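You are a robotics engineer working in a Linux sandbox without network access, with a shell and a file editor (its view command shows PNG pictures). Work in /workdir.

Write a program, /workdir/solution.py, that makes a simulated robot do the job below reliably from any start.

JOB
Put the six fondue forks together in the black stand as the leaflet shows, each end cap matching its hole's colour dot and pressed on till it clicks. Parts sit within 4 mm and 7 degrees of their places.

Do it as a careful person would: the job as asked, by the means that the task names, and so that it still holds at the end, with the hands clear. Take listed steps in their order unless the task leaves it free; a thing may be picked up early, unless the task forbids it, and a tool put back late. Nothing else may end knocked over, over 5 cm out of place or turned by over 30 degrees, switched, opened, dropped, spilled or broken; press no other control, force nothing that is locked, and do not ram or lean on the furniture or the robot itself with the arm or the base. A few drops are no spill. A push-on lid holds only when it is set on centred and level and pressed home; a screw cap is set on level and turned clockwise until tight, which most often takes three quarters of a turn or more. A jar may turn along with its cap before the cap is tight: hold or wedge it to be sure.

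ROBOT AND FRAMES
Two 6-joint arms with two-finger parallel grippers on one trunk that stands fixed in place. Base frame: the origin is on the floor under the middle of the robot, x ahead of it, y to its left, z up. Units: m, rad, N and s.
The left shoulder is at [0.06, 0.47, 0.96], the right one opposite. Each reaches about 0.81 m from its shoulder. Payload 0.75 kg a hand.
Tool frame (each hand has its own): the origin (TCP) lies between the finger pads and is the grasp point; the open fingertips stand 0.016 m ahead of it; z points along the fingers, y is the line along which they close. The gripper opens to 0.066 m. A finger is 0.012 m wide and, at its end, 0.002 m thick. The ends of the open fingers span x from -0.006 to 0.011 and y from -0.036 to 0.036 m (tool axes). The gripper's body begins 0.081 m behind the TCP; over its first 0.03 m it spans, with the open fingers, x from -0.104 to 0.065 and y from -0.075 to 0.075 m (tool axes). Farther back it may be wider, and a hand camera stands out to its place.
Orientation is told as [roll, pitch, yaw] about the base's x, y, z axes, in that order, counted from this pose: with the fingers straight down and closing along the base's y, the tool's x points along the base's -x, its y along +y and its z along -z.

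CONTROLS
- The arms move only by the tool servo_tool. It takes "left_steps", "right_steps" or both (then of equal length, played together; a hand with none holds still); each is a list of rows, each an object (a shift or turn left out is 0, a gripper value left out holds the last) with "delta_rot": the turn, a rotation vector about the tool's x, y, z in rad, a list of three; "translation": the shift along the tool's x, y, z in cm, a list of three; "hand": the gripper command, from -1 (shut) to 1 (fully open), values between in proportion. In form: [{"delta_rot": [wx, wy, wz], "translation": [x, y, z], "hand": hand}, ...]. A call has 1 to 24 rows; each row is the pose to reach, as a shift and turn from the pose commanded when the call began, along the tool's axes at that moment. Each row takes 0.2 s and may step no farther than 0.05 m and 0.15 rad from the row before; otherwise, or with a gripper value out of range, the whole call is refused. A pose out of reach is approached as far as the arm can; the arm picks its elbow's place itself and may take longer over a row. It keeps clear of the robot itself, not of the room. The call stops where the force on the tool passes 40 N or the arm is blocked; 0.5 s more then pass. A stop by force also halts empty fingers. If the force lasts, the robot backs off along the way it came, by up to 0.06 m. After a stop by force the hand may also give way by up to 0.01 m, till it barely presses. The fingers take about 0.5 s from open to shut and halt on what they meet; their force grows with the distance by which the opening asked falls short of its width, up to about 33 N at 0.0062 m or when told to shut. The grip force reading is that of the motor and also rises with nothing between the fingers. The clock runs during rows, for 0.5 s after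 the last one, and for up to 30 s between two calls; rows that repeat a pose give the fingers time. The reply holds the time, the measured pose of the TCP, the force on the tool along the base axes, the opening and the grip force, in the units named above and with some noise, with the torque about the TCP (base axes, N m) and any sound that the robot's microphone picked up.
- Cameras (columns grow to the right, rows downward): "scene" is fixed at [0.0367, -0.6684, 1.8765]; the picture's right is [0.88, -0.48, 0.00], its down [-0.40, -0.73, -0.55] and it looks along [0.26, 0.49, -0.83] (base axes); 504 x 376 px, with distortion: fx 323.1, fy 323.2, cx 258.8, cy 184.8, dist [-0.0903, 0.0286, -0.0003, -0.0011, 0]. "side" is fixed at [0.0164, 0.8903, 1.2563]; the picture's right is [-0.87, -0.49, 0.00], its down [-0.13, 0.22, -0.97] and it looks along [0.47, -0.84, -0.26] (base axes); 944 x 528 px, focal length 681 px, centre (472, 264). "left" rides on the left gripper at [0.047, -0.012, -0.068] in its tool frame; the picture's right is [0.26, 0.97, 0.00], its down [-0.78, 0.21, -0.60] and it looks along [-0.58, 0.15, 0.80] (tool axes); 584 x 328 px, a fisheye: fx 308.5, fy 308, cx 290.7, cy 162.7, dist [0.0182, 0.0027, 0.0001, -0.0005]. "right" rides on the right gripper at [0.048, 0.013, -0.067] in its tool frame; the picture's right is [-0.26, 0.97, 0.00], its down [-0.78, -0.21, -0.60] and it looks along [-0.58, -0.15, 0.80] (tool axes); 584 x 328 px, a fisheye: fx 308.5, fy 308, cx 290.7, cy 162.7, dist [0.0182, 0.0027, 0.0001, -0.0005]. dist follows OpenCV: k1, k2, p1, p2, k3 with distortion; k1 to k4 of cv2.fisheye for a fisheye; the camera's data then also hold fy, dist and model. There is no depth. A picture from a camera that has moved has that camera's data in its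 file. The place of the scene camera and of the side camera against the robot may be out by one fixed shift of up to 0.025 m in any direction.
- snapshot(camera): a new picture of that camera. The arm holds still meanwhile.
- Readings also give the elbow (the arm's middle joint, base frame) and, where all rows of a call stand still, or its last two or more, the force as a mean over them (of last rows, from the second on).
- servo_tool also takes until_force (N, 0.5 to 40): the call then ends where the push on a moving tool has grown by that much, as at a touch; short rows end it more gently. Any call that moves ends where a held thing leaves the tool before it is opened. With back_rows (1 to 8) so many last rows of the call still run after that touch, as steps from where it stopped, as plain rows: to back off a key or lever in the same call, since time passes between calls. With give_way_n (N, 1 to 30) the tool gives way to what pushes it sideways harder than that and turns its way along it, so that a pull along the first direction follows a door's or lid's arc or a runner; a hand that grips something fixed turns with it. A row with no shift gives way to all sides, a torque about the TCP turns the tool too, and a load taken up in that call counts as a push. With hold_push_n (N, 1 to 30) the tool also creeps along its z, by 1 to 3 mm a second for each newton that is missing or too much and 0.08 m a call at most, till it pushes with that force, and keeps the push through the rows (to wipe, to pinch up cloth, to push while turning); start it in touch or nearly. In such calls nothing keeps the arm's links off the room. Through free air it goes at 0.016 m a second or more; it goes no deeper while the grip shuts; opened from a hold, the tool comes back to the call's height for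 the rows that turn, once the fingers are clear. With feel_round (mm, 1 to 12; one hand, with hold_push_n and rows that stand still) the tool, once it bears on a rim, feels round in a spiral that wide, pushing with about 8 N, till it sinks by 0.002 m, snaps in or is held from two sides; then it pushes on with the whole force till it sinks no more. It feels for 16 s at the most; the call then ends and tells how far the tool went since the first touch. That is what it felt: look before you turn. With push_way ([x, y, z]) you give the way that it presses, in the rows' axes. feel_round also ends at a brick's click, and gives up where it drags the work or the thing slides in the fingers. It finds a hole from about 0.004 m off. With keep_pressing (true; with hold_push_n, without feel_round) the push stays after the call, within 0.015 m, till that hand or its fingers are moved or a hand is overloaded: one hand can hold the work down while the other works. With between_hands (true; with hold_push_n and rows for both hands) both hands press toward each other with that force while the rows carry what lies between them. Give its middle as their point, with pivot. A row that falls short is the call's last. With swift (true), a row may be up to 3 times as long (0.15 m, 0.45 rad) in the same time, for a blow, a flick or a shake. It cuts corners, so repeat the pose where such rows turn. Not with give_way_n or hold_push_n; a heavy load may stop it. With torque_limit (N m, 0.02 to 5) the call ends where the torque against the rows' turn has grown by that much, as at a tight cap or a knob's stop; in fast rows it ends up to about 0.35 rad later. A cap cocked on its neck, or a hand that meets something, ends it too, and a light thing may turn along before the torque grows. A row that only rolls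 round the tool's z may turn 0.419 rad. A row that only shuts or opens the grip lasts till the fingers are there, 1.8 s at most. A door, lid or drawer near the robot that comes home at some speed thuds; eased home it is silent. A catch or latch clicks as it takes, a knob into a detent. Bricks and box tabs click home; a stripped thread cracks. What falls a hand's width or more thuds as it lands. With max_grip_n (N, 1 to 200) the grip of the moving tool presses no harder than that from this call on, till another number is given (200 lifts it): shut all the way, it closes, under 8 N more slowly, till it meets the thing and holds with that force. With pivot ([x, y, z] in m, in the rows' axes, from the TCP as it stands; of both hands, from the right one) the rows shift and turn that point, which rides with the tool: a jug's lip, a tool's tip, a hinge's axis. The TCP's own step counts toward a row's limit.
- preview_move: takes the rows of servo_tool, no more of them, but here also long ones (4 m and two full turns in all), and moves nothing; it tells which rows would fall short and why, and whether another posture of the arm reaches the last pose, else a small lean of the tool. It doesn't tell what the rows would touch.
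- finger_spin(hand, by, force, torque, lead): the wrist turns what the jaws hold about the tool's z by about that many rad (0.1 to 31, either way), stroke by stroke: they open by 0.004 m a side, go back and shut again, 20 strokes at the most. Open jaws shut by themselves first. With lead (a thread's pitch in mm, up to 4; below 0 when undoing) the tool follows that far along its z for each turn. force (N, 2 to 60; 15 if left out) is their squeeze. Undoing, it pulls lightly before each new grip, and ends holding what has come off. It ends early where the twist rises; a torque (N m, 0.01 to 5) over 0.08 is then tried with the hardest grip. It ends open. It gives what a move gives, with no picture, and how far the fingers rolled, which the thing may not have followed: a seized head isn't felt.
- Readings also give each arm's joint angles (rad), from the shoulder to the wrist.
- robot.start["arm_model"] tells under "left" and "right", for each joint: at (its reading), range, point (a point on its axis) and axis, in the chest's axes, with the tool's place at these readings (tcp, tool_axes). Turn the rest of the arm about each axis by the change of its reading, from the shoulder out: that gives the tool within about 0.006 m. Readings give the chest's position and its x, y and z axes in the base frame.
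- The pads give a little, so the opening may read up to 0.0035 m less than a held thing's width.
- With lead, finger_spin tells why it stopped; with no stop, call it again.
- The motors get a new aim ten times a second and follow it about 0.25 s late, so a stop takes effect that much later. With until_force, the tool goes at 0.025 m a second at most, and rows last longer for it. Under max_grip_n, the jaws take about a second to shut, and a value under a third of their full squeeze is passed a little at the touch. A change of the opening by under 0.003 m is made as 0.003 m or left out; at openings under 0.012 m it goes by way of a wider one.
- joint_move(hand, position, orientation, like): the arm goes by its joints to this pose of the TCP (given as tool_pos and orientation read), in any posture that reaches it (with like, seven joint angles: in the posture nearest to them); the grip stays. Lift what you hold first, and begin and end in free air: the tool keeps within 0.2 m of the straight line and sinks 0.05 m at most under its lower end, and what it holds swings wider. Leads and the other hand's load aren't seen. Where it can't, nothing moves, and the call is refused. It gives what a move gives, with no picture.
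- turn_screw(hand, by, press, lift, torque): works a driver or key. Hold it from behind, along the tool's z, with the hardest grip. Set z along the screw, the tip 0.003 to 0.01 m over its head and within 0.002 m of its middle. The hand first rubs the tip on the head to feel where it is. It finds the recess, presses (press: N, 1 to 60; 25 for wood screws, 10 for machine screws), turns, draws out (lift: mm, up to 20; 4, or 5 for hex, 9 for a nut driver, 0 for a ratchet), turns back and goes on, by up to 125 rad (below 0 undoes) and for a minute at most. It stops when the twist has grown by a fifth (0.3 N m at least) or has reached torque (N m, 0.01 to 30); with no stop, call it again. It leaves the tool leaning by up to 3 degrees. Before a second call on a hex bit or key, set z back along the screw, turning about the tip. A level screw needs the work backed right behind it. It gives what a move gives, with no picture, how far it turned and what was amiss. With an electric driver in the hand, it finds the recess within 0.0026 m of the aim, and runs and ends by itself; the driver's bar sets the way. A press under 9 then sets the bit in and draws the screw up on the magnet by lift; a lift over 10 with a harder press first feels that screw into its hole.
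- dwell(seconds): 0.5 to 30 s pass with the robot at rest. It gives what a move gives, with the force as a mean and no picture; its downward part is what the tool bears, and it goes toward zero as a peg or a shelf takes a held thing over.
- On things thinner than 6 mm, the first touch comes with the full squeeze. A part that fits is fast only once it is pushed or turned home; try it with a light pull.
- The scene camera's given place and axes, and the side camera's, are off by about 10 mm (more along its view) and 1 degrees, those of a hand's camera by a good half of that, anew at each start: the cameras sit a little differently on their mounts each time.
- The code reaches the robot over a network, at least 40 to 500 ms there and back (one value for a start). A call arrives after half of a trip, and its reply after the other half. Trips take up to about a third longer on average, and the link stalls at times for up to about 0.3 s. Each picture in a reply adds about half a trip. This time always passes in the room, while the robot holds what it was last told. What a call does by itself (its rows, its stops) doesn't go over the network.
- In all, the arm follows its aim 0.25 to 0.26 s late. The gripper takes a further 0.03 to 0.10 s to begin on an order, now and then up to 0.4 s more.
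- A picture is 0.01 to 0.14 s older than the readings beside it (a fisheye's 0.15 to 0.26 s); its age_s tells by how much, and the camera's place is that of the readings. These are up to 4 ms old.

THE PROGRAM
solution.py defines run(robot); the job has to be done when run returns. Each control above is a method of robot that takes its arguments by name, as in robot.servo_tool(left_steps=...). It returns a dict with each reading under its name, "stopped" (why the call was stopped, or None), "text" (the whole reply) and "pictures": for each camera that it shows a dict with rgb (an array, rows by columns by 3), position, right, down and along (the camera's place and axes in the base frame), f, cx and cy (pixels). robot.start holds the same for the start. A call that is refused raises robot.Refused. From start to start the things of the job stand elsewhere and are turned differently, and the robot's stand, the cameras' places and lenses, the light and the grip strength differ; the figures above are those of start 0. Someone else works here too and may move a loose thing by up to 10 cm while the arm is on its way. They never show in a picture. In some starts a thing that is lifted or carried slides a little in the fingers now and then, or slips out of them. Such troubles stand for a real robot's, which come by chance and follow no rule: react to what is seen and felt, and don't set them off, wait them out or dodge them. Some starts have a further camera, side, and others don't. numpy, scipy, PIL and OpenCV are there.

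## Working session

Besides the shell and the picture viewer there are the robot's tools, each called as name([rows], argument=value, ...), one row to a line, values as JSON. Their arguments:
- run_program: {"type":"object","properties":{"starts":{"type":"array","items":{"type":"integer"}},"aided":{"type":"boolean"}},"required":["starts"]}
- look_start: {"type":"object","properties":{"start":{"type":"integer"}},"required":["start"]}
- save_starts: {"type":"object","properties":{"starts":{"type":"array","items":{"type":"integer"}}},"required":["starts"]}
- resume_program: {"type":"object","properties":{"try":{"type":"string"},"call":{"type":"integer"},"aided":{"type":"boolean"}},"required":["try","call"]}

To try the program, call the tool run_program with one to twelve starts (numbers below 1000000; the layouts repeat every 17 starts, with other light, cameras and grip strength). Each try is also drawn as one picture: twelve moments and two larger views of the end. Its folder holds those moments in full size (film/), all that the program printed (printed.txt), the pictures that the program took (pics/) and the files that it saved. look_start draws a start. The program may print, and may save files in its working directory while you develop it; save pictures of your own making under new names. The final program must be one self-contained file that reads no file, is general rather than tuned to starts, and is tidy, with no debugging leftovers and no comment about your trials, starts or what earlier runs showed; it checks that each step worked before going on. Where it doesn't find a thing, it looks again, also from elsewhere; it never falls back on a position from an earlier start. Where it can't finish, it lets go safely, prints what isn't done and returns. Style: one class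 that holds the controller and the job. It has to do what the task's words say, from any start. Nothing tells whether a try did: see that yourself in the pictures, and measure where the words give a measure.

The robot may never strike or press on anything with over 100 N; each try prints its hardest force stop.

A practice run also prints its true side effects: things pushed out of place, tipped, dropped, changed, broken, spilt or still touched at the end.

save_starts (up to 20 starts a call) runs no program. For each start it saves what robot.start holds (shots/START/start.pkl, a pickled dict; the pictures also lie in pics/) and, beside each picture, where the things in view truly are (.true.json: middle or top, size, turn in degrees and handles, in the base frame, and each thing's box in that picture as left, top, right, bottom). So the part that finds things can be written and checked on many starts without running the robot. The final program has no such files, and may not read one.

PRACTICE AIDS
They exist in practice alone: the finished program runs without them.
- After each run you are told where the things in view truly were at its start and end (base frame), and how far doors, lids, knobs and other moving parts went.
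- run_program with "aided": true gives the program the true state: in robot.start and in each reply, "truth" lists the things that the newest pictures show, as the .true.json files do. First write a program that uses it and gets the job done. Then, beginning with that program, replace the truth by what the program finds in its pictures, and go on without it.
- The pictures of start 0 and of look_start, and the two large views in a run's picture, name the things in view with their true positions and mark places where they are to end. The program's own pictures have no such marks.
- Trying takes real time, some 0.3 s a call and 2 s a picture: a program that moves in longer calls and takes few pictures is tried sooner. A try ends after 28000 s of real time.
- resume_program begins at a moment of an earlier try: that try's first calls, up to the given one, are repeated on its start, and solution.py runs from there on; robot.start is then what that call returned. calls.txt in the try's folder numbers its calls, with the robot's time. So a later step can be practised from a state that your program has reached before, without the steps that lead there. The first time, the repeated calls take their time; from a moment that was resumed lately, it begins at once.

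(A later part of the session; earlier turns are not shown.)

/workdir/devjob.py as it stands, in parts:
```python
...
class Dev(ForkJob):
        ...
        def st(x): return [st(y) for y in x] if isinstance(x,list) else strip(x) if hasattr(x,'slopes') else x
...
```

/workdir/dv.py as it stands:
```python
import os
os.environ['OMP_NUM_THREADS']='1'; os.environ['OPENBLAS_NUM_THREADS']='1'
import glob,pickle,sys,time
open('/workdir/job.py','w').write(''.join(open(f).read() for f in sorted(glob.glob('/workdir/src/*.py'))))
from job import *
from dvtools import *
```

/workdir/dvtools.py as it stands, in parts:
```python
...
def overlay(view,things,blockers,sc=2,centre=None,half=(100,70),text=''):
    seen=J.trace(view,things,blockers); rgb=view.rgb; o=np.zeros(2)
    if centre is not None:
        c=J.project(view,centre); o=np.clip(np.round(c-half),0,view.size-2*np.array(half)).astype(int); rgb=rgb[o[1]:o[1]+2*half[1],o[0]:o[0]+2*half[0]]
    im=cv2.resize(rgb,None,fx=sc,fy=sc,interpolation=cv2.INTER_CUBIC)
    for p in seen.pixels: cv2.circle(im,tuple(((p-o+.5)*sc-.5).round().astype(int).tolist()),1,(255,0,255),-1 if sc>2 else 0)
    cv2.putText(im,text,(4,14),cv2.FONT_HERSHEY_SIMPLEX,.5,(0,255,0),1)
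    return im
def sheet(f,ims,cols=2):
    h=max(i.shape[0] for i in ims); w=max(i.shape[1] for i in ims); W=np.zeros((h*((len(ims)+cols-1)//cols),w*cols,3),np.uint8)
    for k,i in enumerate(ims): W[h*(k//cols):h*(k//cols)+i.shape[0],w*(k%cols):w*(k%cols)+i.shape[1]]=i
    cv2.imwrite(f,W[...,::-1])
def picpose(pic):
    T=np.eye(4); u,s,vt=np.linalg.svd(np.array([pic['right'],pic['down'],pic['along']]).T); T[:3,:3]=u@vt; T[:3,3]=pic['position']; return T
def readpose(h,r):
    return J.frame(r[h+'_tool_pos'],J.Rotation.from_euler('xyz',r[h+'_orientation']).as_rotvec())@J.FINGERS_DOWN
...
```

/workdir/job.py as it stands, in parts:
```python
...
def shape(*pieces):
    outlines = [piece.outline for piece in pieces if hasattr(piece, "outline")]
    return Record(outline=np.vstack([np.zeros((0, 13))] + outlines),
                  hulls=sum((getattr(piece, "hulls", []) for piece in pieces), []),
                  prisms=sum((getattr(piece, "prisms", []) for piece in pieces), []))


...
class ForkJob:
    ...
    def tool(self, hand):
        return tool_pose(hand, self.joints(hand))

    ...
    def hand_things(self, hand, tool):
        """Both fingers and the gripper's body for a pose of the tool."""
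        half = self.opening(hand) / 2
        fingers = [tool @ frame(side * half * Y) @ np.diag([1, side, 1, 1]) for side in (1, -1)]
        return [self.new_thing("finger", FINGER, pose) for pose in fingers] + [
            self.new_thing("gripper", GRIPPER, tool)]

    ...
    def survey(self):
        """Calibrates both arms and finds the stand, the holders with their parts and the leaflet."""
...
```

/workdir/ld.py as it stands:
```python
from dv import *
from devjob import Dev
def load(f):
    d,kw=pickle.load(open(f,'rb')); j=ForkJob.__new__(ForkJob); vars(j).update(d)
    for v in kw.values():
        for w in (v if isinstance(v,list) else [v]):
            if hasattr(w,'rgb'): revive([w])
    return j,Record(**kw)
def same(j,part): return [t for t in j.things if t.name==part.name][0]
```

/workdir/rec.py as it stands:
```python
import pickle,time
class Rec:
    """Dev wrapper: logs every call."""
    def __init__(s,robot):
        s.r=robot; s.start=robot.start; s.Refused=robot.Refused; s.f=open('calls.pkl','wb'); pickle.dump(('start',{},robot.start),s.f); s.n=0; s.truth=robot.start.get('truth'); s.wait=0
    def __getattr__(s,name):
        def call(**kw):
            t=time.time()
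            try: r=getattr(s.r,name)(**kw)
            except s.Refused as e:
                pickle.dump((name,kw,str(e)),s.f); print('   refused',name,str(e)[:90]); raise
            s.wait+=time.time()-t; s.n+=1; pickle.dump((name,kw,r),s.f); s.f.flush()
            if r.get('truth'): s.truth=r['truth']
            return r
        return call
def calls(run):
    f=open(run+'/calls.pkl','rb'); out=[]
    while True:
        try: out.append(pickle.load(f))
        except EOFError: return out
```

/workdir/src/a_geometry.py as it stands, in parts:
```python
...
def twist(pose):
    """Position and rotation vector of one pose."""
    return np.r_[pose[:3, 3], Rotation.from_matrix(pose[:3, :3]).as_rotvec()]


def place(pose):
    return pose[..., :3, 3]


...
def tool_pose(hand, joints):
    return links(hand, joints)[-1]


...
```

```bash
cd /workdir && python3 -c "
from rec import *
import numpy as np
for run in ('014_start8','014_start2','014_start7','014_start13'):
  C=calls('runs/'+run); n=0
  for i,c in enumerate(C):
    if c[0]=='servo_tool':
      for h in ('left','right'):
        r=c[1].get(h+'_steps')
        if r and r[0].get('hand')==-1 and n<7:
          n+=1
          print(run,i,h,[(C[k][2][h+'_gripper_width'],C[k][2][h+'_gripper_force'],round(C[k][2]['time_s']-C[k-1][2]['time_s'],1)) for k in range(i-1,i+4) if 'time_s' in C[k][2] and 'time_s' in C[k-1][2]])
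"
```

```text
014_start8 81 left [(0.0191, 0.0, 1.0), (0.0, 24.2, 1.8), (0.0, 24.6, 1.2), (0.0191, 0.1, 1.7), (0.0191, 0.1, 2.8)]
014_start8 103 left [(0.0188, 0.1, 1.0), (0.0, 28.3, 1.8), (0.0, 28.5, 1.2), (0.0191, 0.1, 1.7), (0.0191, 0.1, 2.8)]
014_start8 124 left [(0.0191, 0.0, 1.0), (0.0, 27.4, 1.7), (0.0, 27.6, 1.2), (0.0191, 0.1, 1.8), (0.0191, 0.1, 2.8)]
014_start8 142 left [(0.0191, 0.1, 1.0), (0.0, 28.1, 1.8), (0.0, 28.1, 1.2), (0.0191, 0.0, 1.7), (0.0191, 0.1, 2.8)]
014_start8 164 left [(0.0191, 0.0, 1.0), (0.0, 24.9, 1.8), (0.0, 24.8, 1.1), (0.0191, 0.1, 1.8), (0.0191, 0.1, 2.8)]
014_start2 85 left [(0.0189, 0.1, 0.8), (0.003, 25.1, 1.6), (0.003, 25.0, 5.4), (0.003, 24.9, 5.6), (0.003, 25.3, 3.4)]
014_start2 121 left [(0.0192, 0.1, 0.8), (0.003, 24.4, 1.6), (0.003, 25.6, 5.5), (0.003, 25.1, 0.8), (0.003, 25.1, 5.1)]
014_start2 151 left [(0.0192, 0.1, 0.8), (0.003, 25.1, 1.6), (0.003, 25.4, 5.5), (0.003, 25.1, 0.8), (0.003, 24.8, 5.6)]
014_start2 184 left [(0.0192, 0.1, 0.9), (0.003, 24.8, 1.6), (0.003, 25.1, 5.4), (0.003, 24.7, 4.4), (0.003, 24.0, 4.3)]
014_start2 216 left [(0.0189, 0.2, 0.8), (0.003, 25.5, 1.6), (0.003, 24.8, 5.5), (0.003, 24.6, 0.8), (0.003, 24.8, 5.5)]
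014_start2 246 left [(0.0192, 0.0, 0.8), (0.003, 25.7, 1.6), (0.003, 25.3, 5.5), (0.003, 25.3, 0.8), (0.003, 25.2, 2.6)]
014_start2 281 left [(0.0192, 0.0, 0.8), (0.003, 25.2, 1.6), (0.003, 25.1, 5.6), (0.003, 24.6, 2.6), (0.003, 25.2, 4.4)]
014_start7 86 left [(0.0195, 0.1, 1.0), (0.0029, 28.1, 1.8), (0.0032, 28.1, 5.6), (0.0032, 27.9, 5.8), (0.0032, 28.8, 2.8)]
014_start7 119 right [(0.0192, 0.2, 1.1), (0.0029, 27.4, 1.8), (0.0029, 28.6, 5.5), (0.0032, 27.9, 5.9), (0.0032, 28.0, 1.7)]
014_start7 154 left [(0.0193, 0.1, 1.0), (0.003, 27.7, 1.9), (0.003, 27.7, 5.5), (0.0029, 28.0, 4.8), (0.0029, 28.1, 2.5)]
014_start7 184 right [(0.0193, 0.0, 1.0), (0.003, 28.2, 1.9), (0.0029, 28.2, 5.5), (0.0029, 28.1, 5.4), (0.0029, 27.6, 2.0)]
014_start7 216 left [(0.0196, 0.0, 1.2), (0.003, 28.2, 1.8), (0.003, 28.0, 5.7), (0.003, 28.1, 3.3), (0.003, 28.0, 2.4)]
014_start7 247 right [(0.0187, 0.1, 1.0), (0.003, 27.9, 1.8), (0.003, 28.2, 5.5), (0.003, 28.3, 6.2), (0.003, 28.2, 2.5)]
014_start7 277 left [(0.0192, 0.1, 1.1), (0.0029, 28.1, 1.8), (0.0032, 28.3, 5.5), (0.0032, 28.1, 2.1), (0.0032, 28.2, 2.5)]
014_start13 82 right [(0.0195, 0.0, 0.8), (0.003, 33.3, 1.5), (0.003, 32.7, 5.3), (0.003, 32.8, 5.2), (0.003, 32.9, 3.6)]
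014_start13 116 right [(0.0191, 0.1, 0.8), (0.003, 32.7, 1.6), (0.003, 33.0, 5.2), (0.003, 32.7, 5.5), (0.003, 32.9, 0.8)]
014_start13 148 right [(0.0188, 0.0, 0.9), (0.003, 33.4, 1.9), (0.003, 33.1, 5.2), (0.003, 32.8, 5.6), (0.003, 32.8, 2.4)]
014_start13 183 right [(0.0191, 0.0, 0.8), (0.003, 33.1, 1.6), (0.003, 33.0, 5.2), (0.003, 33.3, 4.5), (0.003, 33.3, 4.9)]
014_start13 212 right [(0.0188, 0.0, 0.8), (0.003, 32.7, 1.5), (0.003, 33.1, 5.3), (0.003, 33.3, 3.8), (0.003, 33.2, 5.3)]
014_start13 245 right [(0.0188, 0.0, 0.8), (0.0026, 33.0, 1.6), (0.0026, 32.8, 5.2), (0.0026, 33.0, 4.7), (0.0026, 33.3, 5.1)]
014_start13 276 right [(0.0297, 0.1, 0.8), (0.0125, 32.7, 1.6), (0.0125, 33.0, 2.2), (0.0125, 32.7, 5.4), (0.0125, 33.1, 4.1)]
```

```bash
cd /workdir && cat > t10.py <<'E'
from ld import *
j,a=load('runs/014_start8/004_spot.pkl'); v=a.view
F=j.hand_things('left',j.tool('left'))[:2]
v2=Record(**vars(v)); v2.own_hand=[]
ims=[overlay(v2,F+[t for t in j.things if len(t.shape.outline)],[],2)]
C=calls('runs/014_start8'); st=C[0][2]
for h in HANDS:
    nominal=inv(readpose(h,st))@picpose(st['pictures'][h]); print(h,twist(inv(nominal)@j.arms[h].mount)*np.r_[[1000]*3,[57.3]*3])
j,a=load('runs/014_start8/001_spot.pkl'); v=a.view
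F=j.hand_things('left',j.tool('left'))[:2]
v2=Record(**vars(v)); v2.own_hand=[]
ims+=[overlay(v2,F+[t for t in j.things if len(t.shape.outline)],[],2)]
sheet('t.jpg',ims,1)
print([(t.name,(place(t.pose)*1000).round()) for t in j.things])
print([(t['name'],t['centre']) for t in st['truth']])
E
python3 t10.py
```

```text
Traceback (most recent call last):
  File "/workdir/t10.py", line 6, in <module>
    C=calls('runs/014_start8'); st=C[0][2]
      ^^^^^
NameError: name 'calls' is not defined
```

View /workdir/t.jpg

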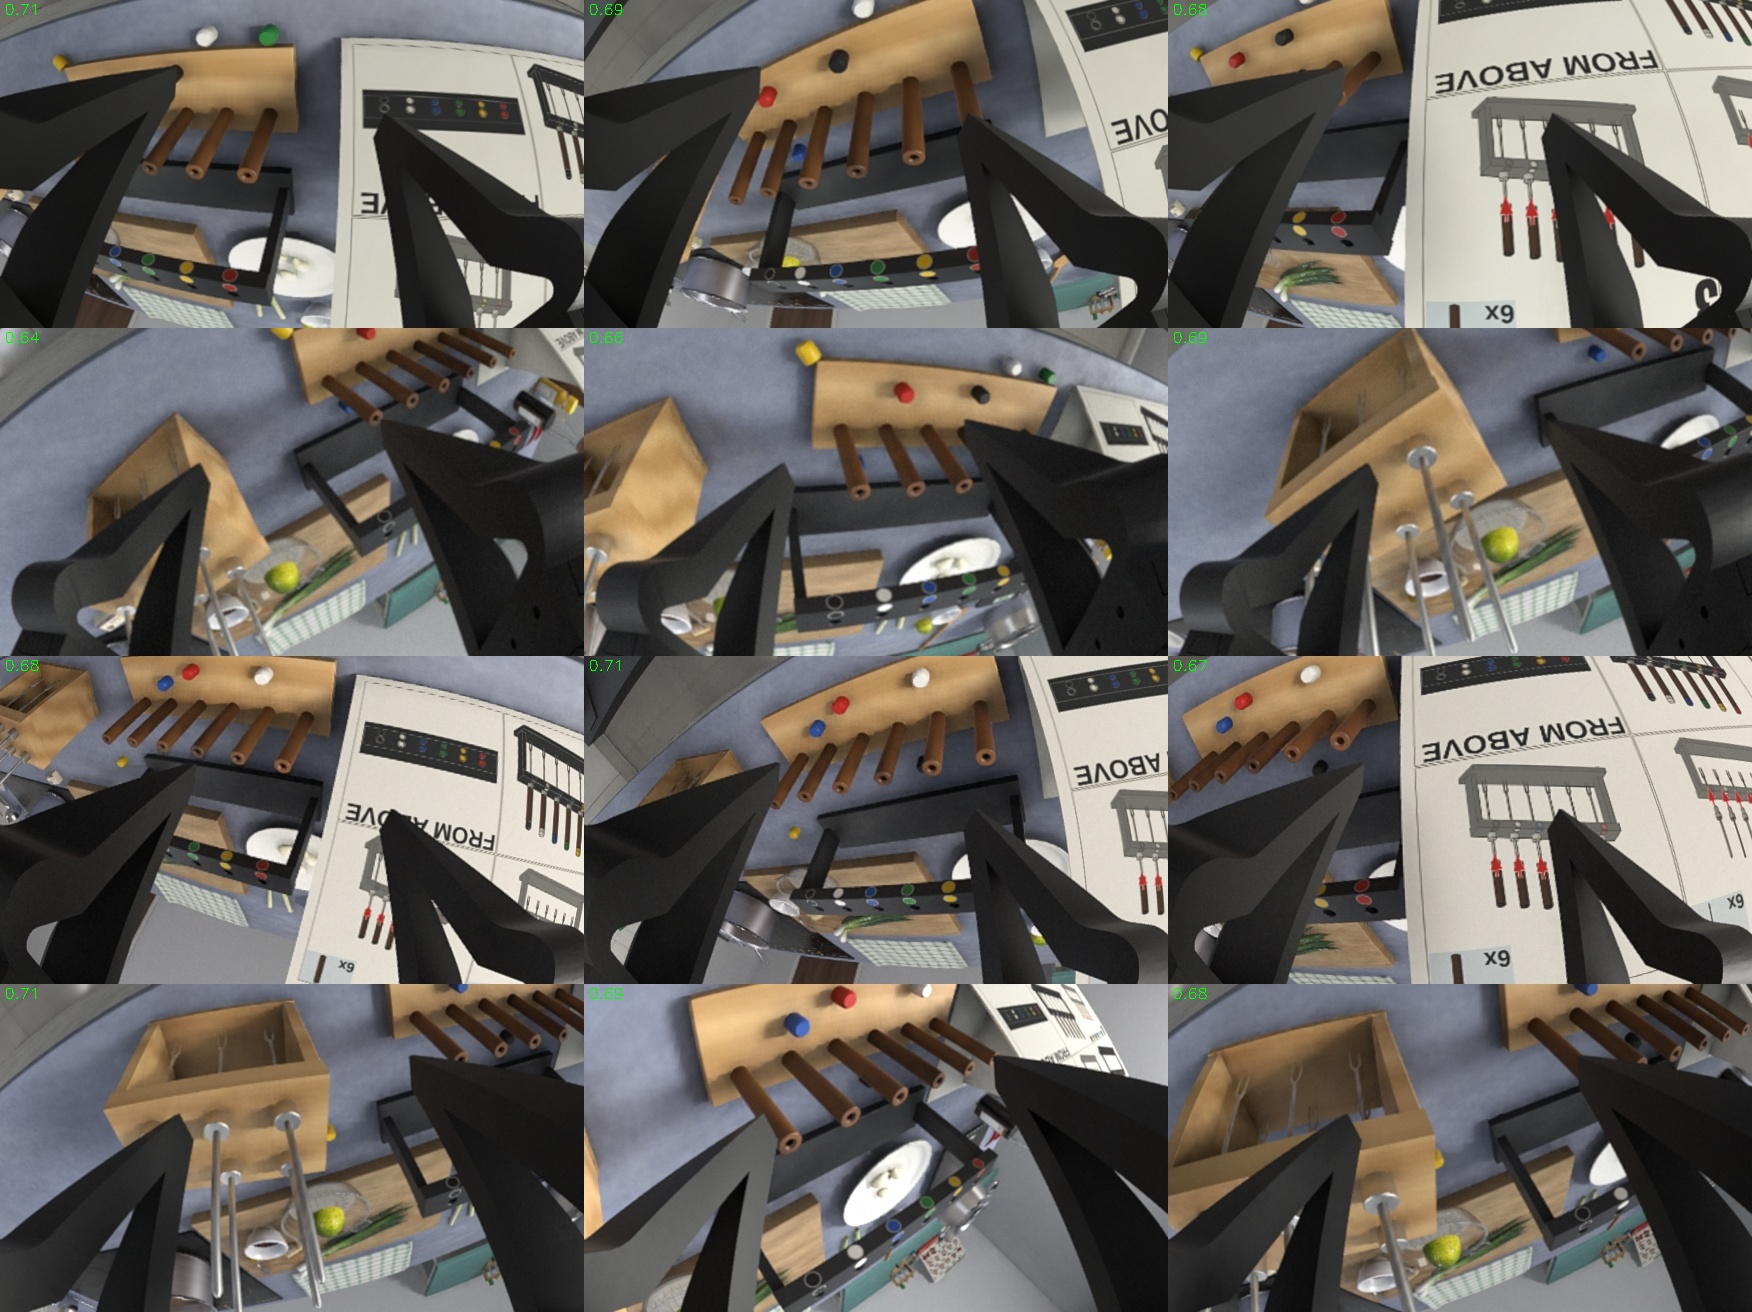

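```bash
cd /workdir && sed -i '1a from rec import calls' t10.py && sed -i 's/^from devjob import Dev/from devjob import Dev\nfrom rec import calls/' ld.py && python3 t10.py && python3 -c "
import cv2; im=cv2.imread('t.jpg'); print(im.shape)"
```

```text
left [ 4.62  3.73  5.39  0.4  -0.2  -0.26]
right [-3.87  1.24 -6.53  0.39 -0.06  0.04]
[('kitchen 2', array([0., 0., 0.])), ('unexplored 1', array([0., 0., 0.])), ('stand 23', array([515., 166., 900.])), ('board 144', array([378., 161., 900.])), ('handle 145', array([401., 265., 912.])), ('handle 146', array([401., 223., 912.])), ('handle 147', array([401., 181., 912.])), ('handle 148', array([400., 139., 912.])), ('handle 149', array([400.,  97., 912.])), ('handle 150', array([400.,  55., 912.])), ('rack 165', array([465., -98., 900.])), ('stem 166', array([ 435.,  -65., 1030.])), ('stem 167', array([ 475.,  -54., 1030.])), ('stem 168', array([ 445., -104., 1030.])), ('stem 169', array([ 486.,  -92., 1030.])), ('stem 170', array([ 456., -142., 1030.])), ('stem 171', array([ 496., -131., 1030.])), ('leaflet 188', array([345., 336., 900.]))]
[('fork stand', [0.512, 0.166, 0.97]), ('fork stem', [0.432, -0.065, 1.023]), ('fork handle', [0.397, 0.265, 0.953]), ('fork stem', [0.473, -0.054, 1.023]), ('fork handle', [0.397, 0.223, 0.953]), ('fork stem', [0.443, -0.103, 1.023]), ('fork handle', [0.397, 0.181, 0.953]), ('fork stem', [0.483, -0.092, 1.023]), ('fork handle', [0.397, 0.139, 0.953]), ('fork stem', [0.454, -0.142, 1.023]), ('fork handle', [0.397, 0.097, 0.953]), ('fork stem', [0.494, -0.131, 1.023]), ('fork handle', [0.397, 0.055, 0.953]), ('end cap', [0.435, 0.149, 0.908]), ('end cap', [0.3, 0.073, 0.908]), ('end cap', [0.341, 0.302, 0.908])]
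(1312, 1168, 3)
```

View /workdir/t.jpg

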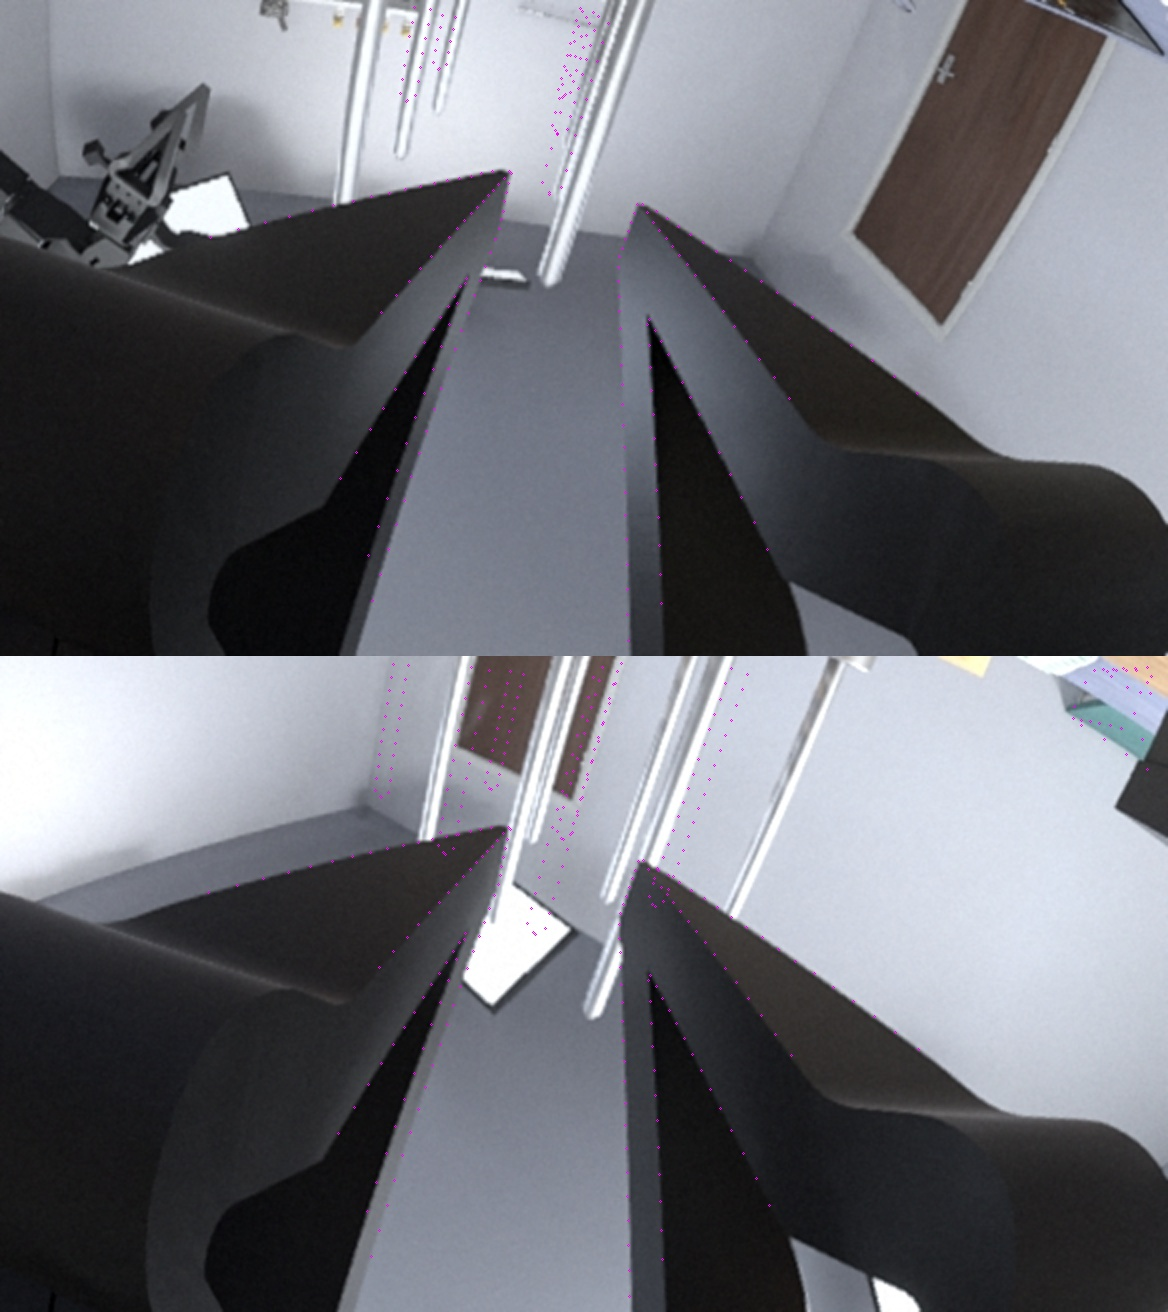

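```bash
cd /workdir && cat > t11.py <<'E'
from ld import *
import sys
for run in sys.argv[1:]:
    j,a=load('runs/%s/survey.pkl'%run); print(run,[(h,j.arms[h].offset/DEG) for h in HANDS])
    for v in a.views:
        arm=j.arms[v.hand]; p=tool_pose(v.hand,v.read+arm.offset)@arm.mount
        e=twist(inv(p)@j.stand.pose@inv(v.to_stand))*np.r_[[1000]*3,[57.3]*3]
        print(v.hand[0],'%.2f'%v.quality,v.read,e.round(1))
E
python3 t11.py 014_start8 014_start2; python3 -c "
from ld import *
j,a=load('runs/014_start8/004_spot.pkl'); print(a.view.read)
j,a=load('runs/014_start8/001_spot.pkl'); print(a.view.read)"
```

```text
014_start8 [('left', array([ 0.99, -2.66,  2.37,  1.13,  0.03, -1.02])), ('right', array([-0.  ,  0.09,  0.03, -0.06, -1.16, -2.93]))]
l 0.41 [-1.14  0.23  0.7   0.15  1.72 -1.19] [ 7.6 -8.1  5.7 -1.8  2.7  1.6]
l 0.35 [ 0.35 -1.05  2.57 -1.26  1.23  0.62] [ -5.3 -38.7 -47.4  -5.8  -2.6   0.1]
l 0.58 [-1.84 -0.7   2.41  1.23  1.   -2.58] [ -8.  -11.8  -2.3   0.5   0.6   0.2]
l 0.33 [-0.83 -0.7   1.92  0.19  1.11 -0.07] [ 21.4   4.7 -12.8   0.2   0.5   0. ]
r 0.59 [ 1.25  0.31  0.93 -0.42  1.34  1.44] [ 1.8 -2.4 -1.1 -0.6 -0.2 -0.2]
r 0.48 [ 0.98 -0.22  2.03  1.1   0.29 -0.83] [ 1.  -1.  -0.5 -0.2  0.2  0.2]
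r 0.53 [ 1.16 -0.21  1.92 -0.47  0.39  1.39] [ 0.5 -1.6 -1.7 -0.6  0.  -0.2]
r 0.58 [ 1.57  0.73  0.69 -1.1   1.7   0.52] [-0.3 -0.9  0.3 -0.3  0.1 -0.2]
l 0.30 [-0.74 -0.22  1.41 -0.07  1.95 -0.57] [ 4.9  4.  -0.3  0.1 -0.4  0.5]
l 0.45 [-1.17  0.19  0.92  0.16  1.78 -1.09] [26.9  0.8  2.5 -0.   0.1  0.7]
r 0.43 [ 0.74 -0.25  1.45 -0.01  2.    0.54] [ 0.2  0.6  1.9  0.   0.1 -0.1]
r 0.64 [ 1.2   0.12  1.08 -0.21  1.65  0.87] [ 3.1 -1.5 -2.  -0.3 -0.5 -0.1]
l 0.62 [-0.02 -0.18  1.83 -1.04  1.33  1.26] [ 8.1  1.4 14.9  0.3 -0.5 -1.6]
l 0.38 [-0.96 -0.16  2.05  0.98  0.49 -1.97] [-0.7 -9.1  2.1 -1.4  1.2 -0.2]
l 0.36 [-0.59  0.47  0.71 -0.03  1.94  0.47] [-2.8  1.1 -1.7 -0.4  0.6  0.2]
r 0.62 [0.98 0.34 1.35 0.44 0.28 0.16] [ 0.1 -0.7  0.1 -0.1 -0.1  0.2]
r 0.65 [ 1.11  0.65  0.77 -0.45  0.99 -0.27] [-1.2 -1.7  0.6 -0.2  0.4  0.4]
r 0.58 [ 1.1   0.38  1.41 -1.07  0.53  0.3 ] [-1.2 -1.1  0.1 -0.   0.2  0. ]
014_start2 [('left', array([ 0.79,  0.26, -0.16,  0.71,  0.53, -0.48])), ('right', array([ 0.63,  0.56, -0.67,  0.47, -2.75, -0.98]))]
l 0.69 [-1.16  0.22  0.67  0.17  1.76 -1.2 ] [-0.  -0.5 -0.3 -0.2  0.   0. ]
l 0.59 [ 0.14 -0.96  2.55 -1.21  1.07  0.64] [-0.6 -0.6 -0.1 -0.3  0.  -0.2]
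l 0.57 [-1.49 -0.79  2.46  1.1   0.74 -2.31] [ 0.6 -2.8 -0.7 -0.4 -0.1  0.3]
l 0.65 [-0.67 -0.46  1.58 -0.06  1.49  0.71] [ 0.8  0.4  0.7 -0.1 -0.1 -0.1]
r 0.64 [ 1.3   0.28  1.04 -0.53  1.31  1.46] [ 0.1 -0.3  0.5 -0.1 -0.  -0. ]
r 0.65 [ 1.27  0.02  1.74 -0.91  0.53  2.07] [-1.   0.  -0.3 -0.2  0.1  0. ]
r 0.62 [ 1.45  0.19  1.46 -1.06  1.17  0.47] [-1.2 -1.8 -0.4 -0.2  0.2 -0. ]
r 0.59 [ 1.   -0.16  1.88  0.78  0.3  -0.21] [-1.  -0.4 -0.5 -0.2  0.3  0.3]
l 0.67 [-0.74 -0.36  1.42  0.01  1.94 -0.59] [-0.2 -1.7 -0.2 -0.5  0.2  0. ]
l 0.68 [-1.21  0.1   1.04  0.2   1.8  -1.11] [ 1.2 -2.8 -0.4 -0.6 -0.1  0. ]
r 0.58 [ 0.57 -0.37  1.53  0.15  1.68  0.59] [ 1.1 -1.8 -1.8 -0.3 -0.2 -0. ]
r 0.68 [ 1.31  0.15  0.82 -0.27  1.95  1.01] [ 0.1 -0.2 -0.7 -0.1  0.  -0.1]
l 0.69 [-0.99 -0.21  2.64  2.75  0.83  2.46] [ 0.6  0.1 -0.1 -0.   0.   0. ]
l 0.65 [-1.24  0.15  1.77  1.36  0.91 -2.72] [ 0.8 -0.3 -0.4 -0.1 -0.2 -0. ]
l 0.66 [-0.18 -0.01  2.   -1.41  0.97  0.84] [ 0.   0.6  0.9  0.2 -0.1 -0.2]
r 0.62 [ 1.04  0.67  0.87 -0.84  0.87  0.11] [-0.6 -1.3  0.9 -0.1  0.3  0.3]
r 0.59 [ 0.95  0.32  1.29  0.25  0.64 -0.44] [-1.1 -0.8  0.  -0.2  0.4  0.1]
r 0.72 [ 1.07  0.56  1.13 -0.72  0.49  1.78] [ 0.3 -1.   0.3 -0.2 -0.  -0.1]
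[-0.69  0.41  1.49 -2.    0.7   2.11]
[-1.2   0.39  1.6   2.06  0.72 -2.19]
```

View /workdir/runs/014_start8/survey.jpg

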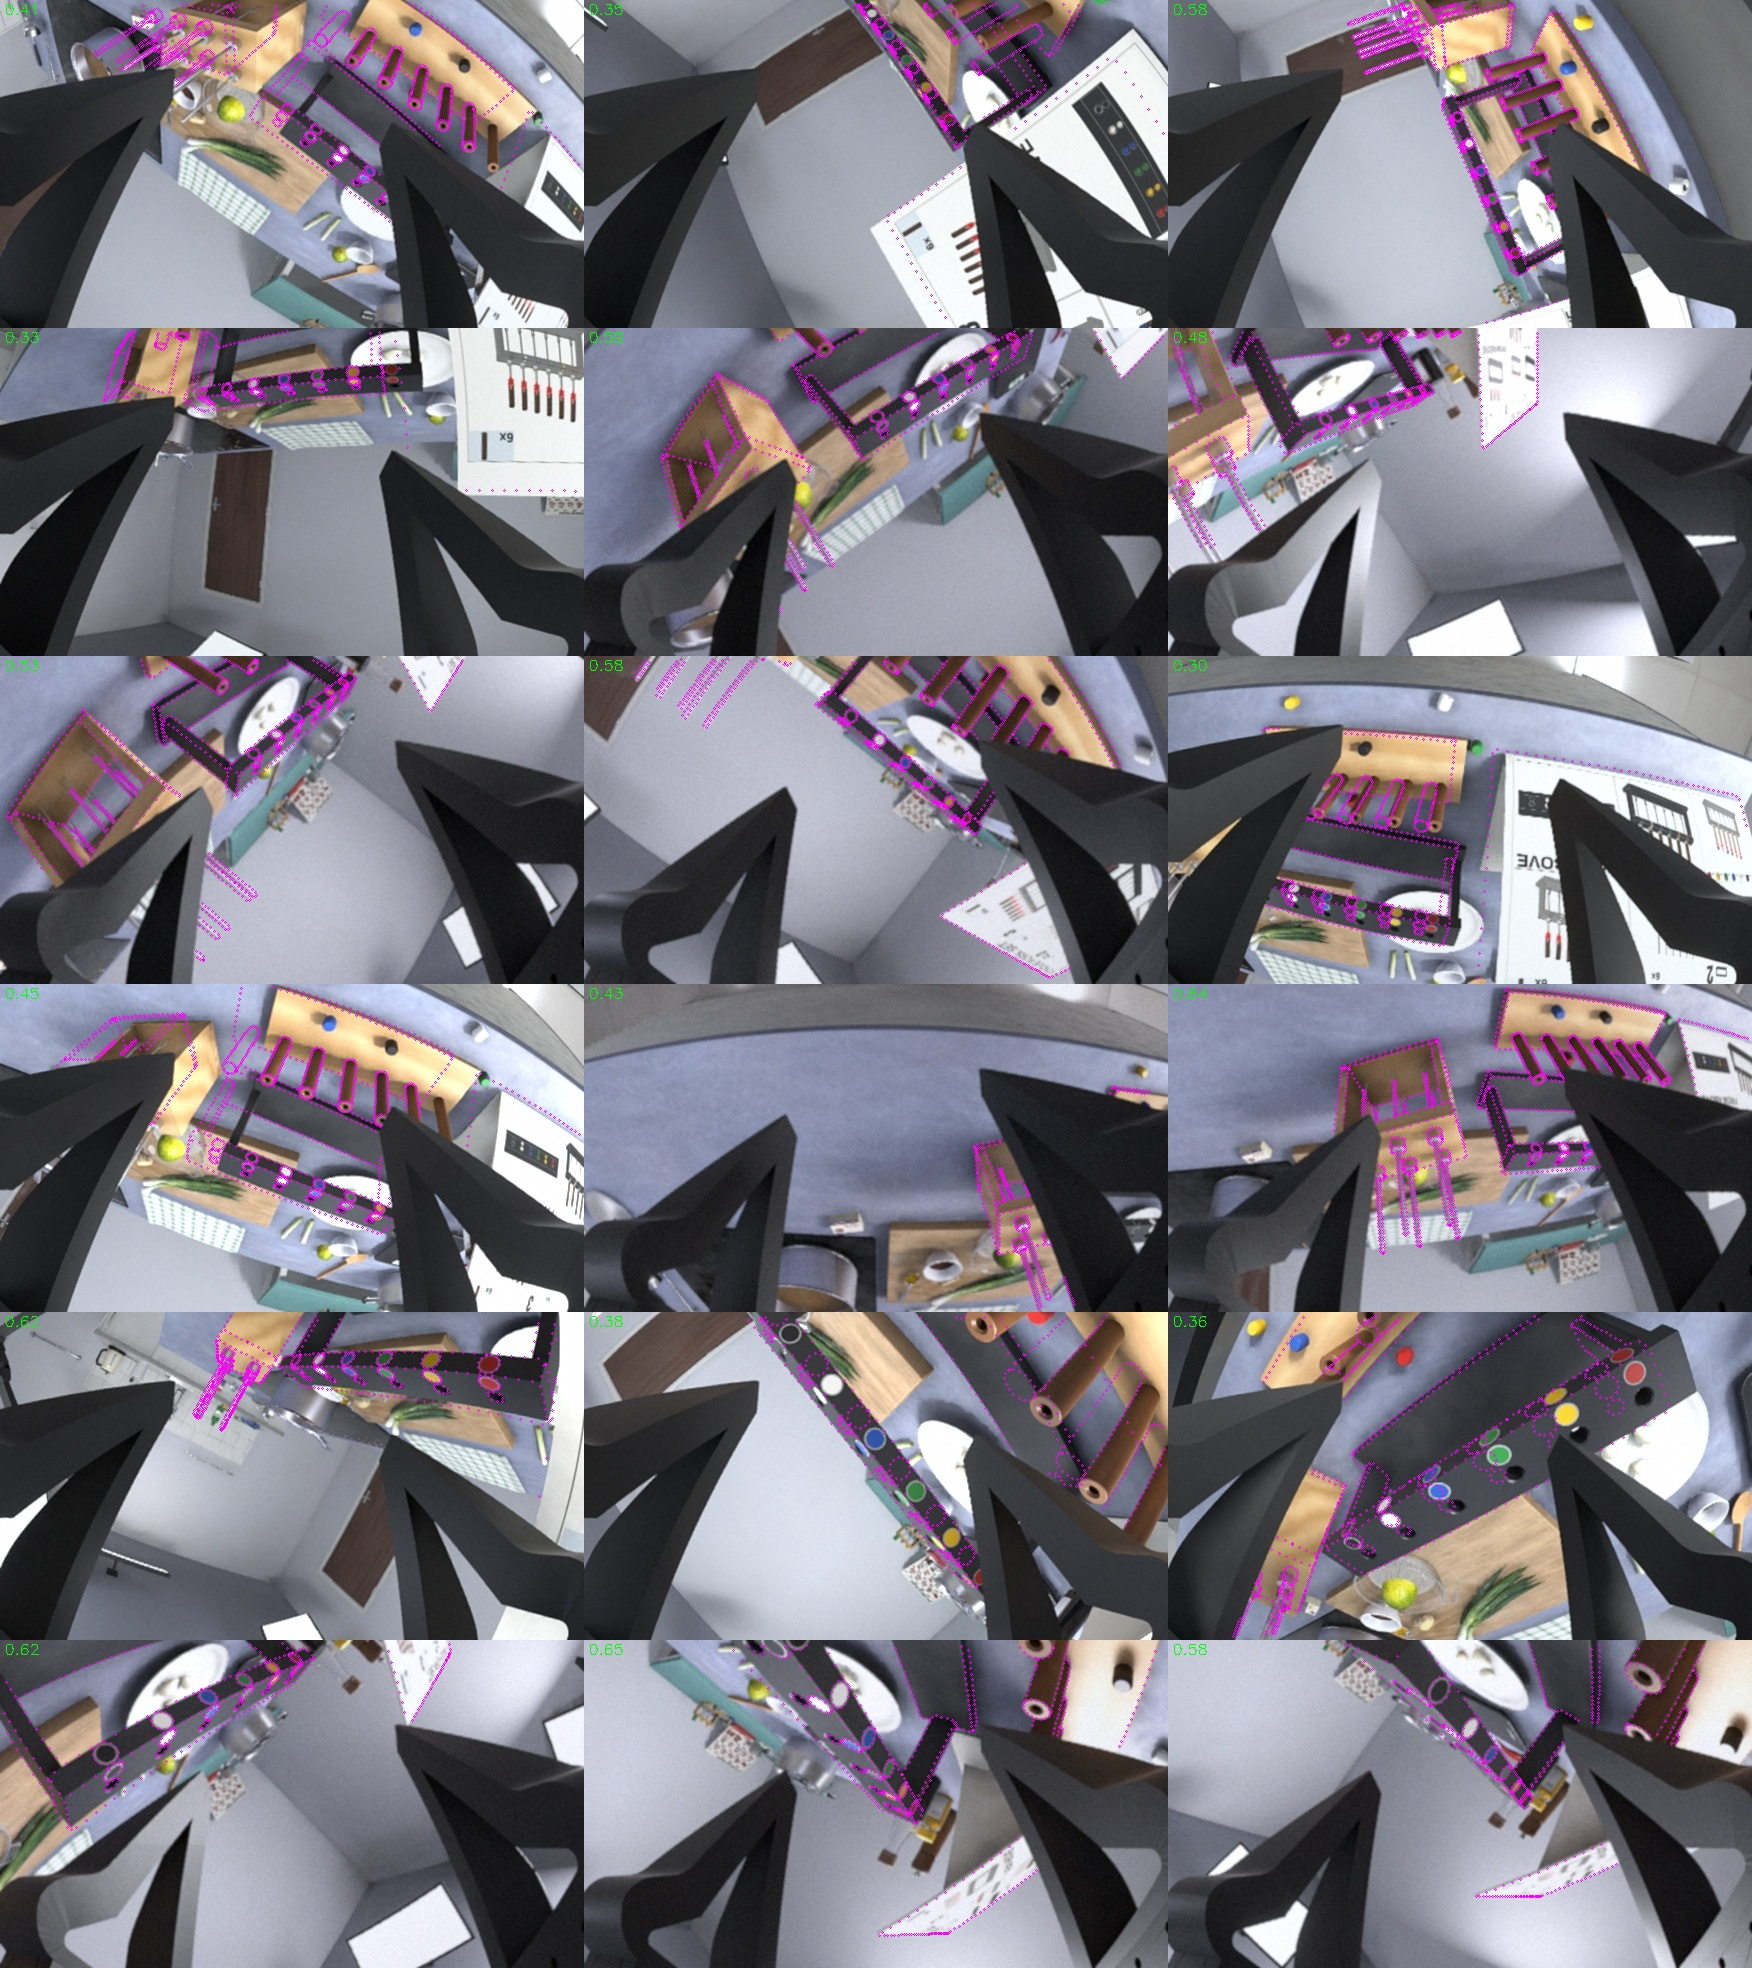

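```bash
cd /workdir && python3 -c "
from rec import *
import numpy as np
np.set_printoptions(precision=1,suppress=True)
C=calls('runs/014_start2')
for i,c in enumerate(C):
    if i>650 and i<760 and isinstance(c[2],dict):
      r=c[2]
      T=[(t['centre'],t['tilt']) for t in r.get('truth') or [] if t['name']=='end cap' and t['centre'][2]>1]
      if 'left_tool_pos' in r and i<708: print(i,c[0],np.array(r['left_tool_pos'])*1000,r['left_wrist_force'],r['left_gripper_width'],r.get('heard'),T)
      elif T and c[0]=='snapshot': print(i,T)
"; sed -n '/w38/,/w40/p' runs/014_start2/log.txt
```

```text
651 joint_move [372.  211.9 928. ] [-0.5, -0.3, -0.6] 0.03 None []
652 servo_tool [372.  211.9 928. ] [0.4, -0.1, 0.1] 0.0138 None []
653 servo_tool [372.2 213.  962.8] [0.2, 0.2, -3.1] 0.0138 None []
654 servo_tool [ 549.7   80.1 1176.8] [-5.6, 6.6, -2.9] 0.0138 None []
655 servo_tool [ 549.7   80.1 1176.9] [-4.3, 4.5, -1.9] 0.0138 None []
656 dwell [ 549.7   80.1 1176.9] [-3.6, 3.3, -2.5] 0.0138 None []
658 servo_tool [ 549.7   80.1 1176.9] [-3.3, 4.3, -2.7] 0.0138 None []
659 dwell [ 549.7   80.1 1176.9] [-5.1, 3.6, -2.7] 0.0138 None []
661 dwell [ 549.7   80.1 1176.9] [-4.2, 4.2, -2.0] 0.0138 None []
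663 servo_tool [ 552.6   78.9 1161.3] [2.1, -3.3, 2.9] 0.0138 None []
664 joint_move [ 552.1   78.5 1163.4] [1.3, 0.0, -2.4] 0.0138 None []
665 joint_move [ 551.5   78.4 1167.2] [1.7, -2.4, -1.0] 0.0138 None []
666 joint_move [ 551.8   79.3 1166.9] [3.4, -3.4, 2.6] 0.0138 None []
667 servo_tool [ 552.6   81.4 1155.3] [7.0, -5.7, 5.0] 0.0138 None []
668 servo_tool [ 551.    79.8 1155.1] [-3.3, 4.2, 6.2] 0.0138 None []
669 servo_tool [ 551.4   78.3 1154.8] [-2.6, 1.7, 11.6] 0.0138 None []
670 servo_tool [ 551.5   78.4 1154.7] [1.5, -2.7, 17.7] 0.0138 None []
671 servo_tool [ 550.9   79.7 1156. ] [-4.9, 5.6, -3.1] 0.0138 None []
672 servo_tool [ 550.5   79.9 1155.4] [-0.8, 2.0, -1.2] 0.0297 None []
673 servo_tool [ 512.9   90.7 1178.6] [5.4, -6.6, 2.9] 0.0297 None []
674 dwell [ 512.9   90.7 1178.6] [6.2, -5.8, 2.8] 0.0297 None []
676 servo_tool [ 512.9   90.8 1178.6] [6.0, -6.5, 2.4] 0.0297 None []
677 servo_tool [ 512.9   90.8 1178.6] [5.8, -5.5, 2.9] 0.0297 None []
678 servo_tool [ 510.6   90.5 1175.1] [6.6, -6.1, 3.0] 0.0297 None []
679 dwell [ 510.4   90.9 1175.7] [5.2, -6.0, 3.4] 0.0297 None []
681 servo_tool [ 509.5   90.7 1175.2] [6.1, -6.2, 3.9] 0.0 None []
682 servo_tool [ 532.4   87.6 1191.4] [-6.3, 5.9, -4.8] 0.0 None []
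683 servo_tool [ 547.8   82.7 1173.2] [-6.1, 5.3, -4.5] 0.0 None []
684 joint_move [ 547.6   80.1 1173.3] [-5.3, 6.4, -3.5] 0.0 None []
685 joint_move [ 547.6   81.3 1173.7] [3.4, -4.3, 0.9] 0.0 None []
686 servo_tool [ 546.6   82.2 1169. ] [6.5, -7.0, 4.2] 0.0 None []
687 servo_tool [ 546.7   81.5 1168.8] [-4.1, 3.5, 5.2] 0.0 None []
688 servo_tool [ 547.    81.5 1168.7] [1.0, -0.5, 12.1] 0.0 None []
689 servo_tool [ 549.7   83.7 1164.7] [0.2, 1.4, 15.8] 0.0 None []
690 servo_tool [ 549.4   82.8 1166.5] [-1.8, 0.8, 1.3] 0.0 None []
691 servo_tool [ 547.9   81.7 1196.7] [-6.1, 6.3, -4.9] 0.0 None []
692 servo_tool [ 548.3   83.2 1198.6] [1.5, -1.7, 2.0] 0.03 None []
693 servo_tool [ 512.    87.3 1179.4] [5.4, -5.7, 3.0] 0.03 None []
694 joint_move [ 512.4   90.1 1177.6] [4.3, -5.7, 1.2] 0.03 None []
695 dwell [ 512.7   90.5 1177.6] [5.0, -5.3, 1.1] 0.03 None []
697 servo_tool [ 512.6   91.  1178.9] [5.4, -6.5, 3.9] 0.0 None []
698 servo_tool [ 531.6   88.9 1190.7] [-5.8, 5.4, -4.6] 0.0 None []
699 servo_tool [ 548.    81.9 1172.5] [-6.1, 5.5, -3.7] 0.0 None []
700 joint_move [ 547.2   81.  1175.2] [-2.9, 4.7, -3.6] 0.0 None []
701 servo_tool [ 548.2   80.8 1169.3] [7.0, -7.7, 4.3] 0.0 None []
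702 servo_tool [ 548.    80.2 1168.6] [2.8, -3.5, 11.3] 0.0 None []
703 servo_tool [ 548.2   81.  1168.2] [1.5, -0.5, 12.2] 0.0 None []
704 servo_tool [ 548.9   80.7 1164.9] [-3.4, 3.7, 11.6] 0.0 None []
705 servo_tool [ 549.3   80.9 1167.1] [-1.3, 1.4, -1.3] 0.0 None []
706 servo_tool [ 547.9   82.8 1197.7] [-6.4, 6.1, -5.0] 0.0 None []
707 servo_tool [ 547.9   84.4 1197.9] [0.2, -0.7, 0.1] 0.03 None []
w38 call 675
    settle [ 0.2 -0.3  0.3] -> [ 0.2 -0.3  0.3] ang 0.41 n 0
[57 c680 1604s/1736s]  spot cap q 0.59 moved [ 2.4 -0.   0. ]   4
    grip 0.0 mm 20 N
    settle [-0.1  1.7 -1.2] -> [-0.3  0.3 -0.7] ang 0.26 n 2
    press False F 14 off [ 1.8  2.7 -3.7] from 0.7
    TROUBLE a cap does not click
w39 call 691
    settle [-0.7 -3.6  2.1] -> [-0.4 -0.7  0.3] ang 0.35 n 1
[58 c696 1652s/1785s]  spot cap q 0.63 moved [-0.1  0.1  0. ]   4
    grip 0.0 mm 20 N
    settle [ 0.4  1.2 -1.6] -> [-0.3  0.2  1.2] ang 0.22 n 1
    press False F 14 off [ 1.3 -0.1 -3.1] from 1.3
    TROUBLE a cap does not click
w40 call 706
```

```bash
cd /workdir && grep -h "press " runs/014_start*/log.txt | grep -v False; grep -B12 -A25 "did not stay" runs/014_start7/log.txt | cut -c1-220
```

```text
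    press True F 13.0 off [-0.2  0.6  0. ] from 1.9
    press True F 13.0 off [0.6 0.7 0.3] from 1.6
    press True F 17.0 off [0.3 0.2 0.2] from 2.0
    press True F 13.0 off [ 0.  -0.1  0.2] from 1.6
    press True F 17.0 off [ 0.3 -0.5  0.1] from 1.6
    press True F 21.0 off [-0.  -0.6  0.1] from 2.4
    press True F 9.0 off [-0.3  0.1  0. ] from 1.2
    press True F 17.0 off [-0.7  0.3  0.1] from 1.5
    press True F 9.0 off [-0.1 -0.4 -0.1] from 1.3
    press True F 13.0 off [0.2 0.6 0. ] from 1.7
    press True F 17.0 off [ 1.1  2.  -0.5] from 1.6
    press True F 9.0 off [ 0.5  0.3 -0.3] from 1.2
    press True F 13.0 off [-0.2  0.3  0.3] from 1.7
    press True F 21.0 off [ 0.7 -0.6  0.2] from 1.7
    press True F 13.0 off [0.6 0.1 0.4] from 2.0
    press True F 21.0 off [ 0.4 -0.1  0. ] from 2.7
    press True F 13.0 off [-0.7  0.7 -0. ] from 1.5
    lower to 82: [-1.   0.  91.3] F [3.6, -4.5, 4.3] w 13.0
    lower to 102: [ -1.2   0.4 101.7] F [-4.1, 5.9, -3.3] w 13.0
    settle [-0.  -0.5 -1.4] -> [-0.   0.1 -1.1] ang 0.31 n 1
    lower to 82: [-0.9 -0.2 91.2] F [3.8, -5.6, 4.8] w 13.0
    lower to 102: [ -0.3   0.3 101.7] F [-3.8, 5.5, -3.2] w 13.0
[34 c454 1176s/1290s]  meas q [0.95 0.73 0.76] off [ -0.3   0.3 101.7] -> [ -2.2   4.7 100.3] tilt 1.9 seat 3.1 eyes [(175, 85, 15), (292, 22, 19), (102, -6, 34)] true-est [-1.7 -0.3  1.2] tilt 2
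    settle [ 1.4 -0.2 -0.7] -> [-0.4  0.1 -0.4] ang 0.20 n 6
    lower to 82: [ 0.8  0.4 83.1] F [3.6, -5.2, 3.7] w 13.0
    lower to 25: [ 1.  -0.8 26.2] F [-2.1, 1.2, 0.4] w 13.0
    lower to -4: [ 3.  -1.8  1.7] F [-1.7, -1.4, 4.9] w 13.0
    !! None {'heard': 'thud, thud'}
[35 c469 1215s/1329s]  spot handle q -0.06 moved [0. 0. 0.] FAIL  
    TROUBLE a handle did not stay in its place
w23 call 469
[36 c475 1231s/1359s]  identify 1 0.71 [('0.70', [606, -29, 907], 'L', ''), ('0.63', [561, -44, 941], '', ''), ('0.59', [543, -37, 941], '', ''), ('0.55', [594, 177, 908], 'L', ''), ('0.45', [337, 52, 953], '', ''), ('0.
[37 c479 1243s/1372s]  identify 1 0.35 [('0.49', [598, -32, 908], 'L', ''), ('0.39', [615, -32, 907], 'L', '')]
    keep handle 835 [598. -32. 908.] axis [-0.01  1.   -0.01]  
w24 call 479
[37 c479 1243s/1374s] PLAN handle left handle 147 [385. 116. 912.] -> 3 ease 1.02 tilt 22 h 72
    settle [ 1.1 -1.1  0.4] -> [ 1.1 -1.1  0.4] ang 0.53 n 0
[38 c485 1256s/1388s]  spot handle q 0.80 moved [-2.4  1.2  0. ]  true-est [-0.2 -0.4 -0. ] tilt 0 
    settle [ 0.1 -0.  -1.4] -> [ 0.1 -0.  -1.4] ang 0.40 n 0
    grip 13.2 mm 28 N
w25 call 489
[39 c498 1292s/1425s]  meas q [0.92 0.85 0.68] off [ -3.1   6.  107.4] -> [ -0.1  -0.2 109.7] tilt 3.3 seat 1.1 eyes [(189, 63, 22), (279, 17, 20), (119, -15, 38)] true-est [-0.2  0.4  0. ] tilt 3
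    settle [0.2 0.8 0.1] -> [0.1 0.1 0.4] ang 0.31 n 1
    lower to 82: [-0.6  0.4 81.7] F [4.6, -5.3, 2.7] w 13.0
    lower to 25: [ 1.9  0.2 23.4] F [4.5, -5.9, 1.5] w 13.0
    lower to -4: [0.9 0.7 0.8] F [-0.6, -2.5, 4.0] w 13.0
[40 c508 1327s/1459s]  spot handle q 0.91 moved [0.5 0.8 0. ]  true-est [1.1 0.  0.6] tilt 0 
w26 call 508
[40 c508 1327s/1462s] PLAN handle left handle 148 [386.  74. 912.] -> 2 ease 1.02 tilt 15 h 72
    settle [ 0.  -0.   1.8] -> [ 0.  -0.   1.8] ang 0.32 n 0
[41 c513 1339s/1475s]  spot handle q 0.89 moved [-2.1  1.4  0. ]  true-est [-0.3  0.3 -0. ] tilt 0 
    settle [-0.2  1.4 -0.5] -> [-0.2  0.1 -0.1] ang 0.34 n 2
    grip 13.9 mm 29 N
w27 call 519
[42 c528 1381s/1518s]  meas q [0.93 0.71 0.65] off [ -0.7   1.4 106.9] -> [  1.5   0.9 108.6] tilt 0.8 seat 0.2 eyes [(206, 57, 20), (316, 16, 20), (110, -3, 37)] true-est [ 0.9  0.6 -0.9] tilt 1
```

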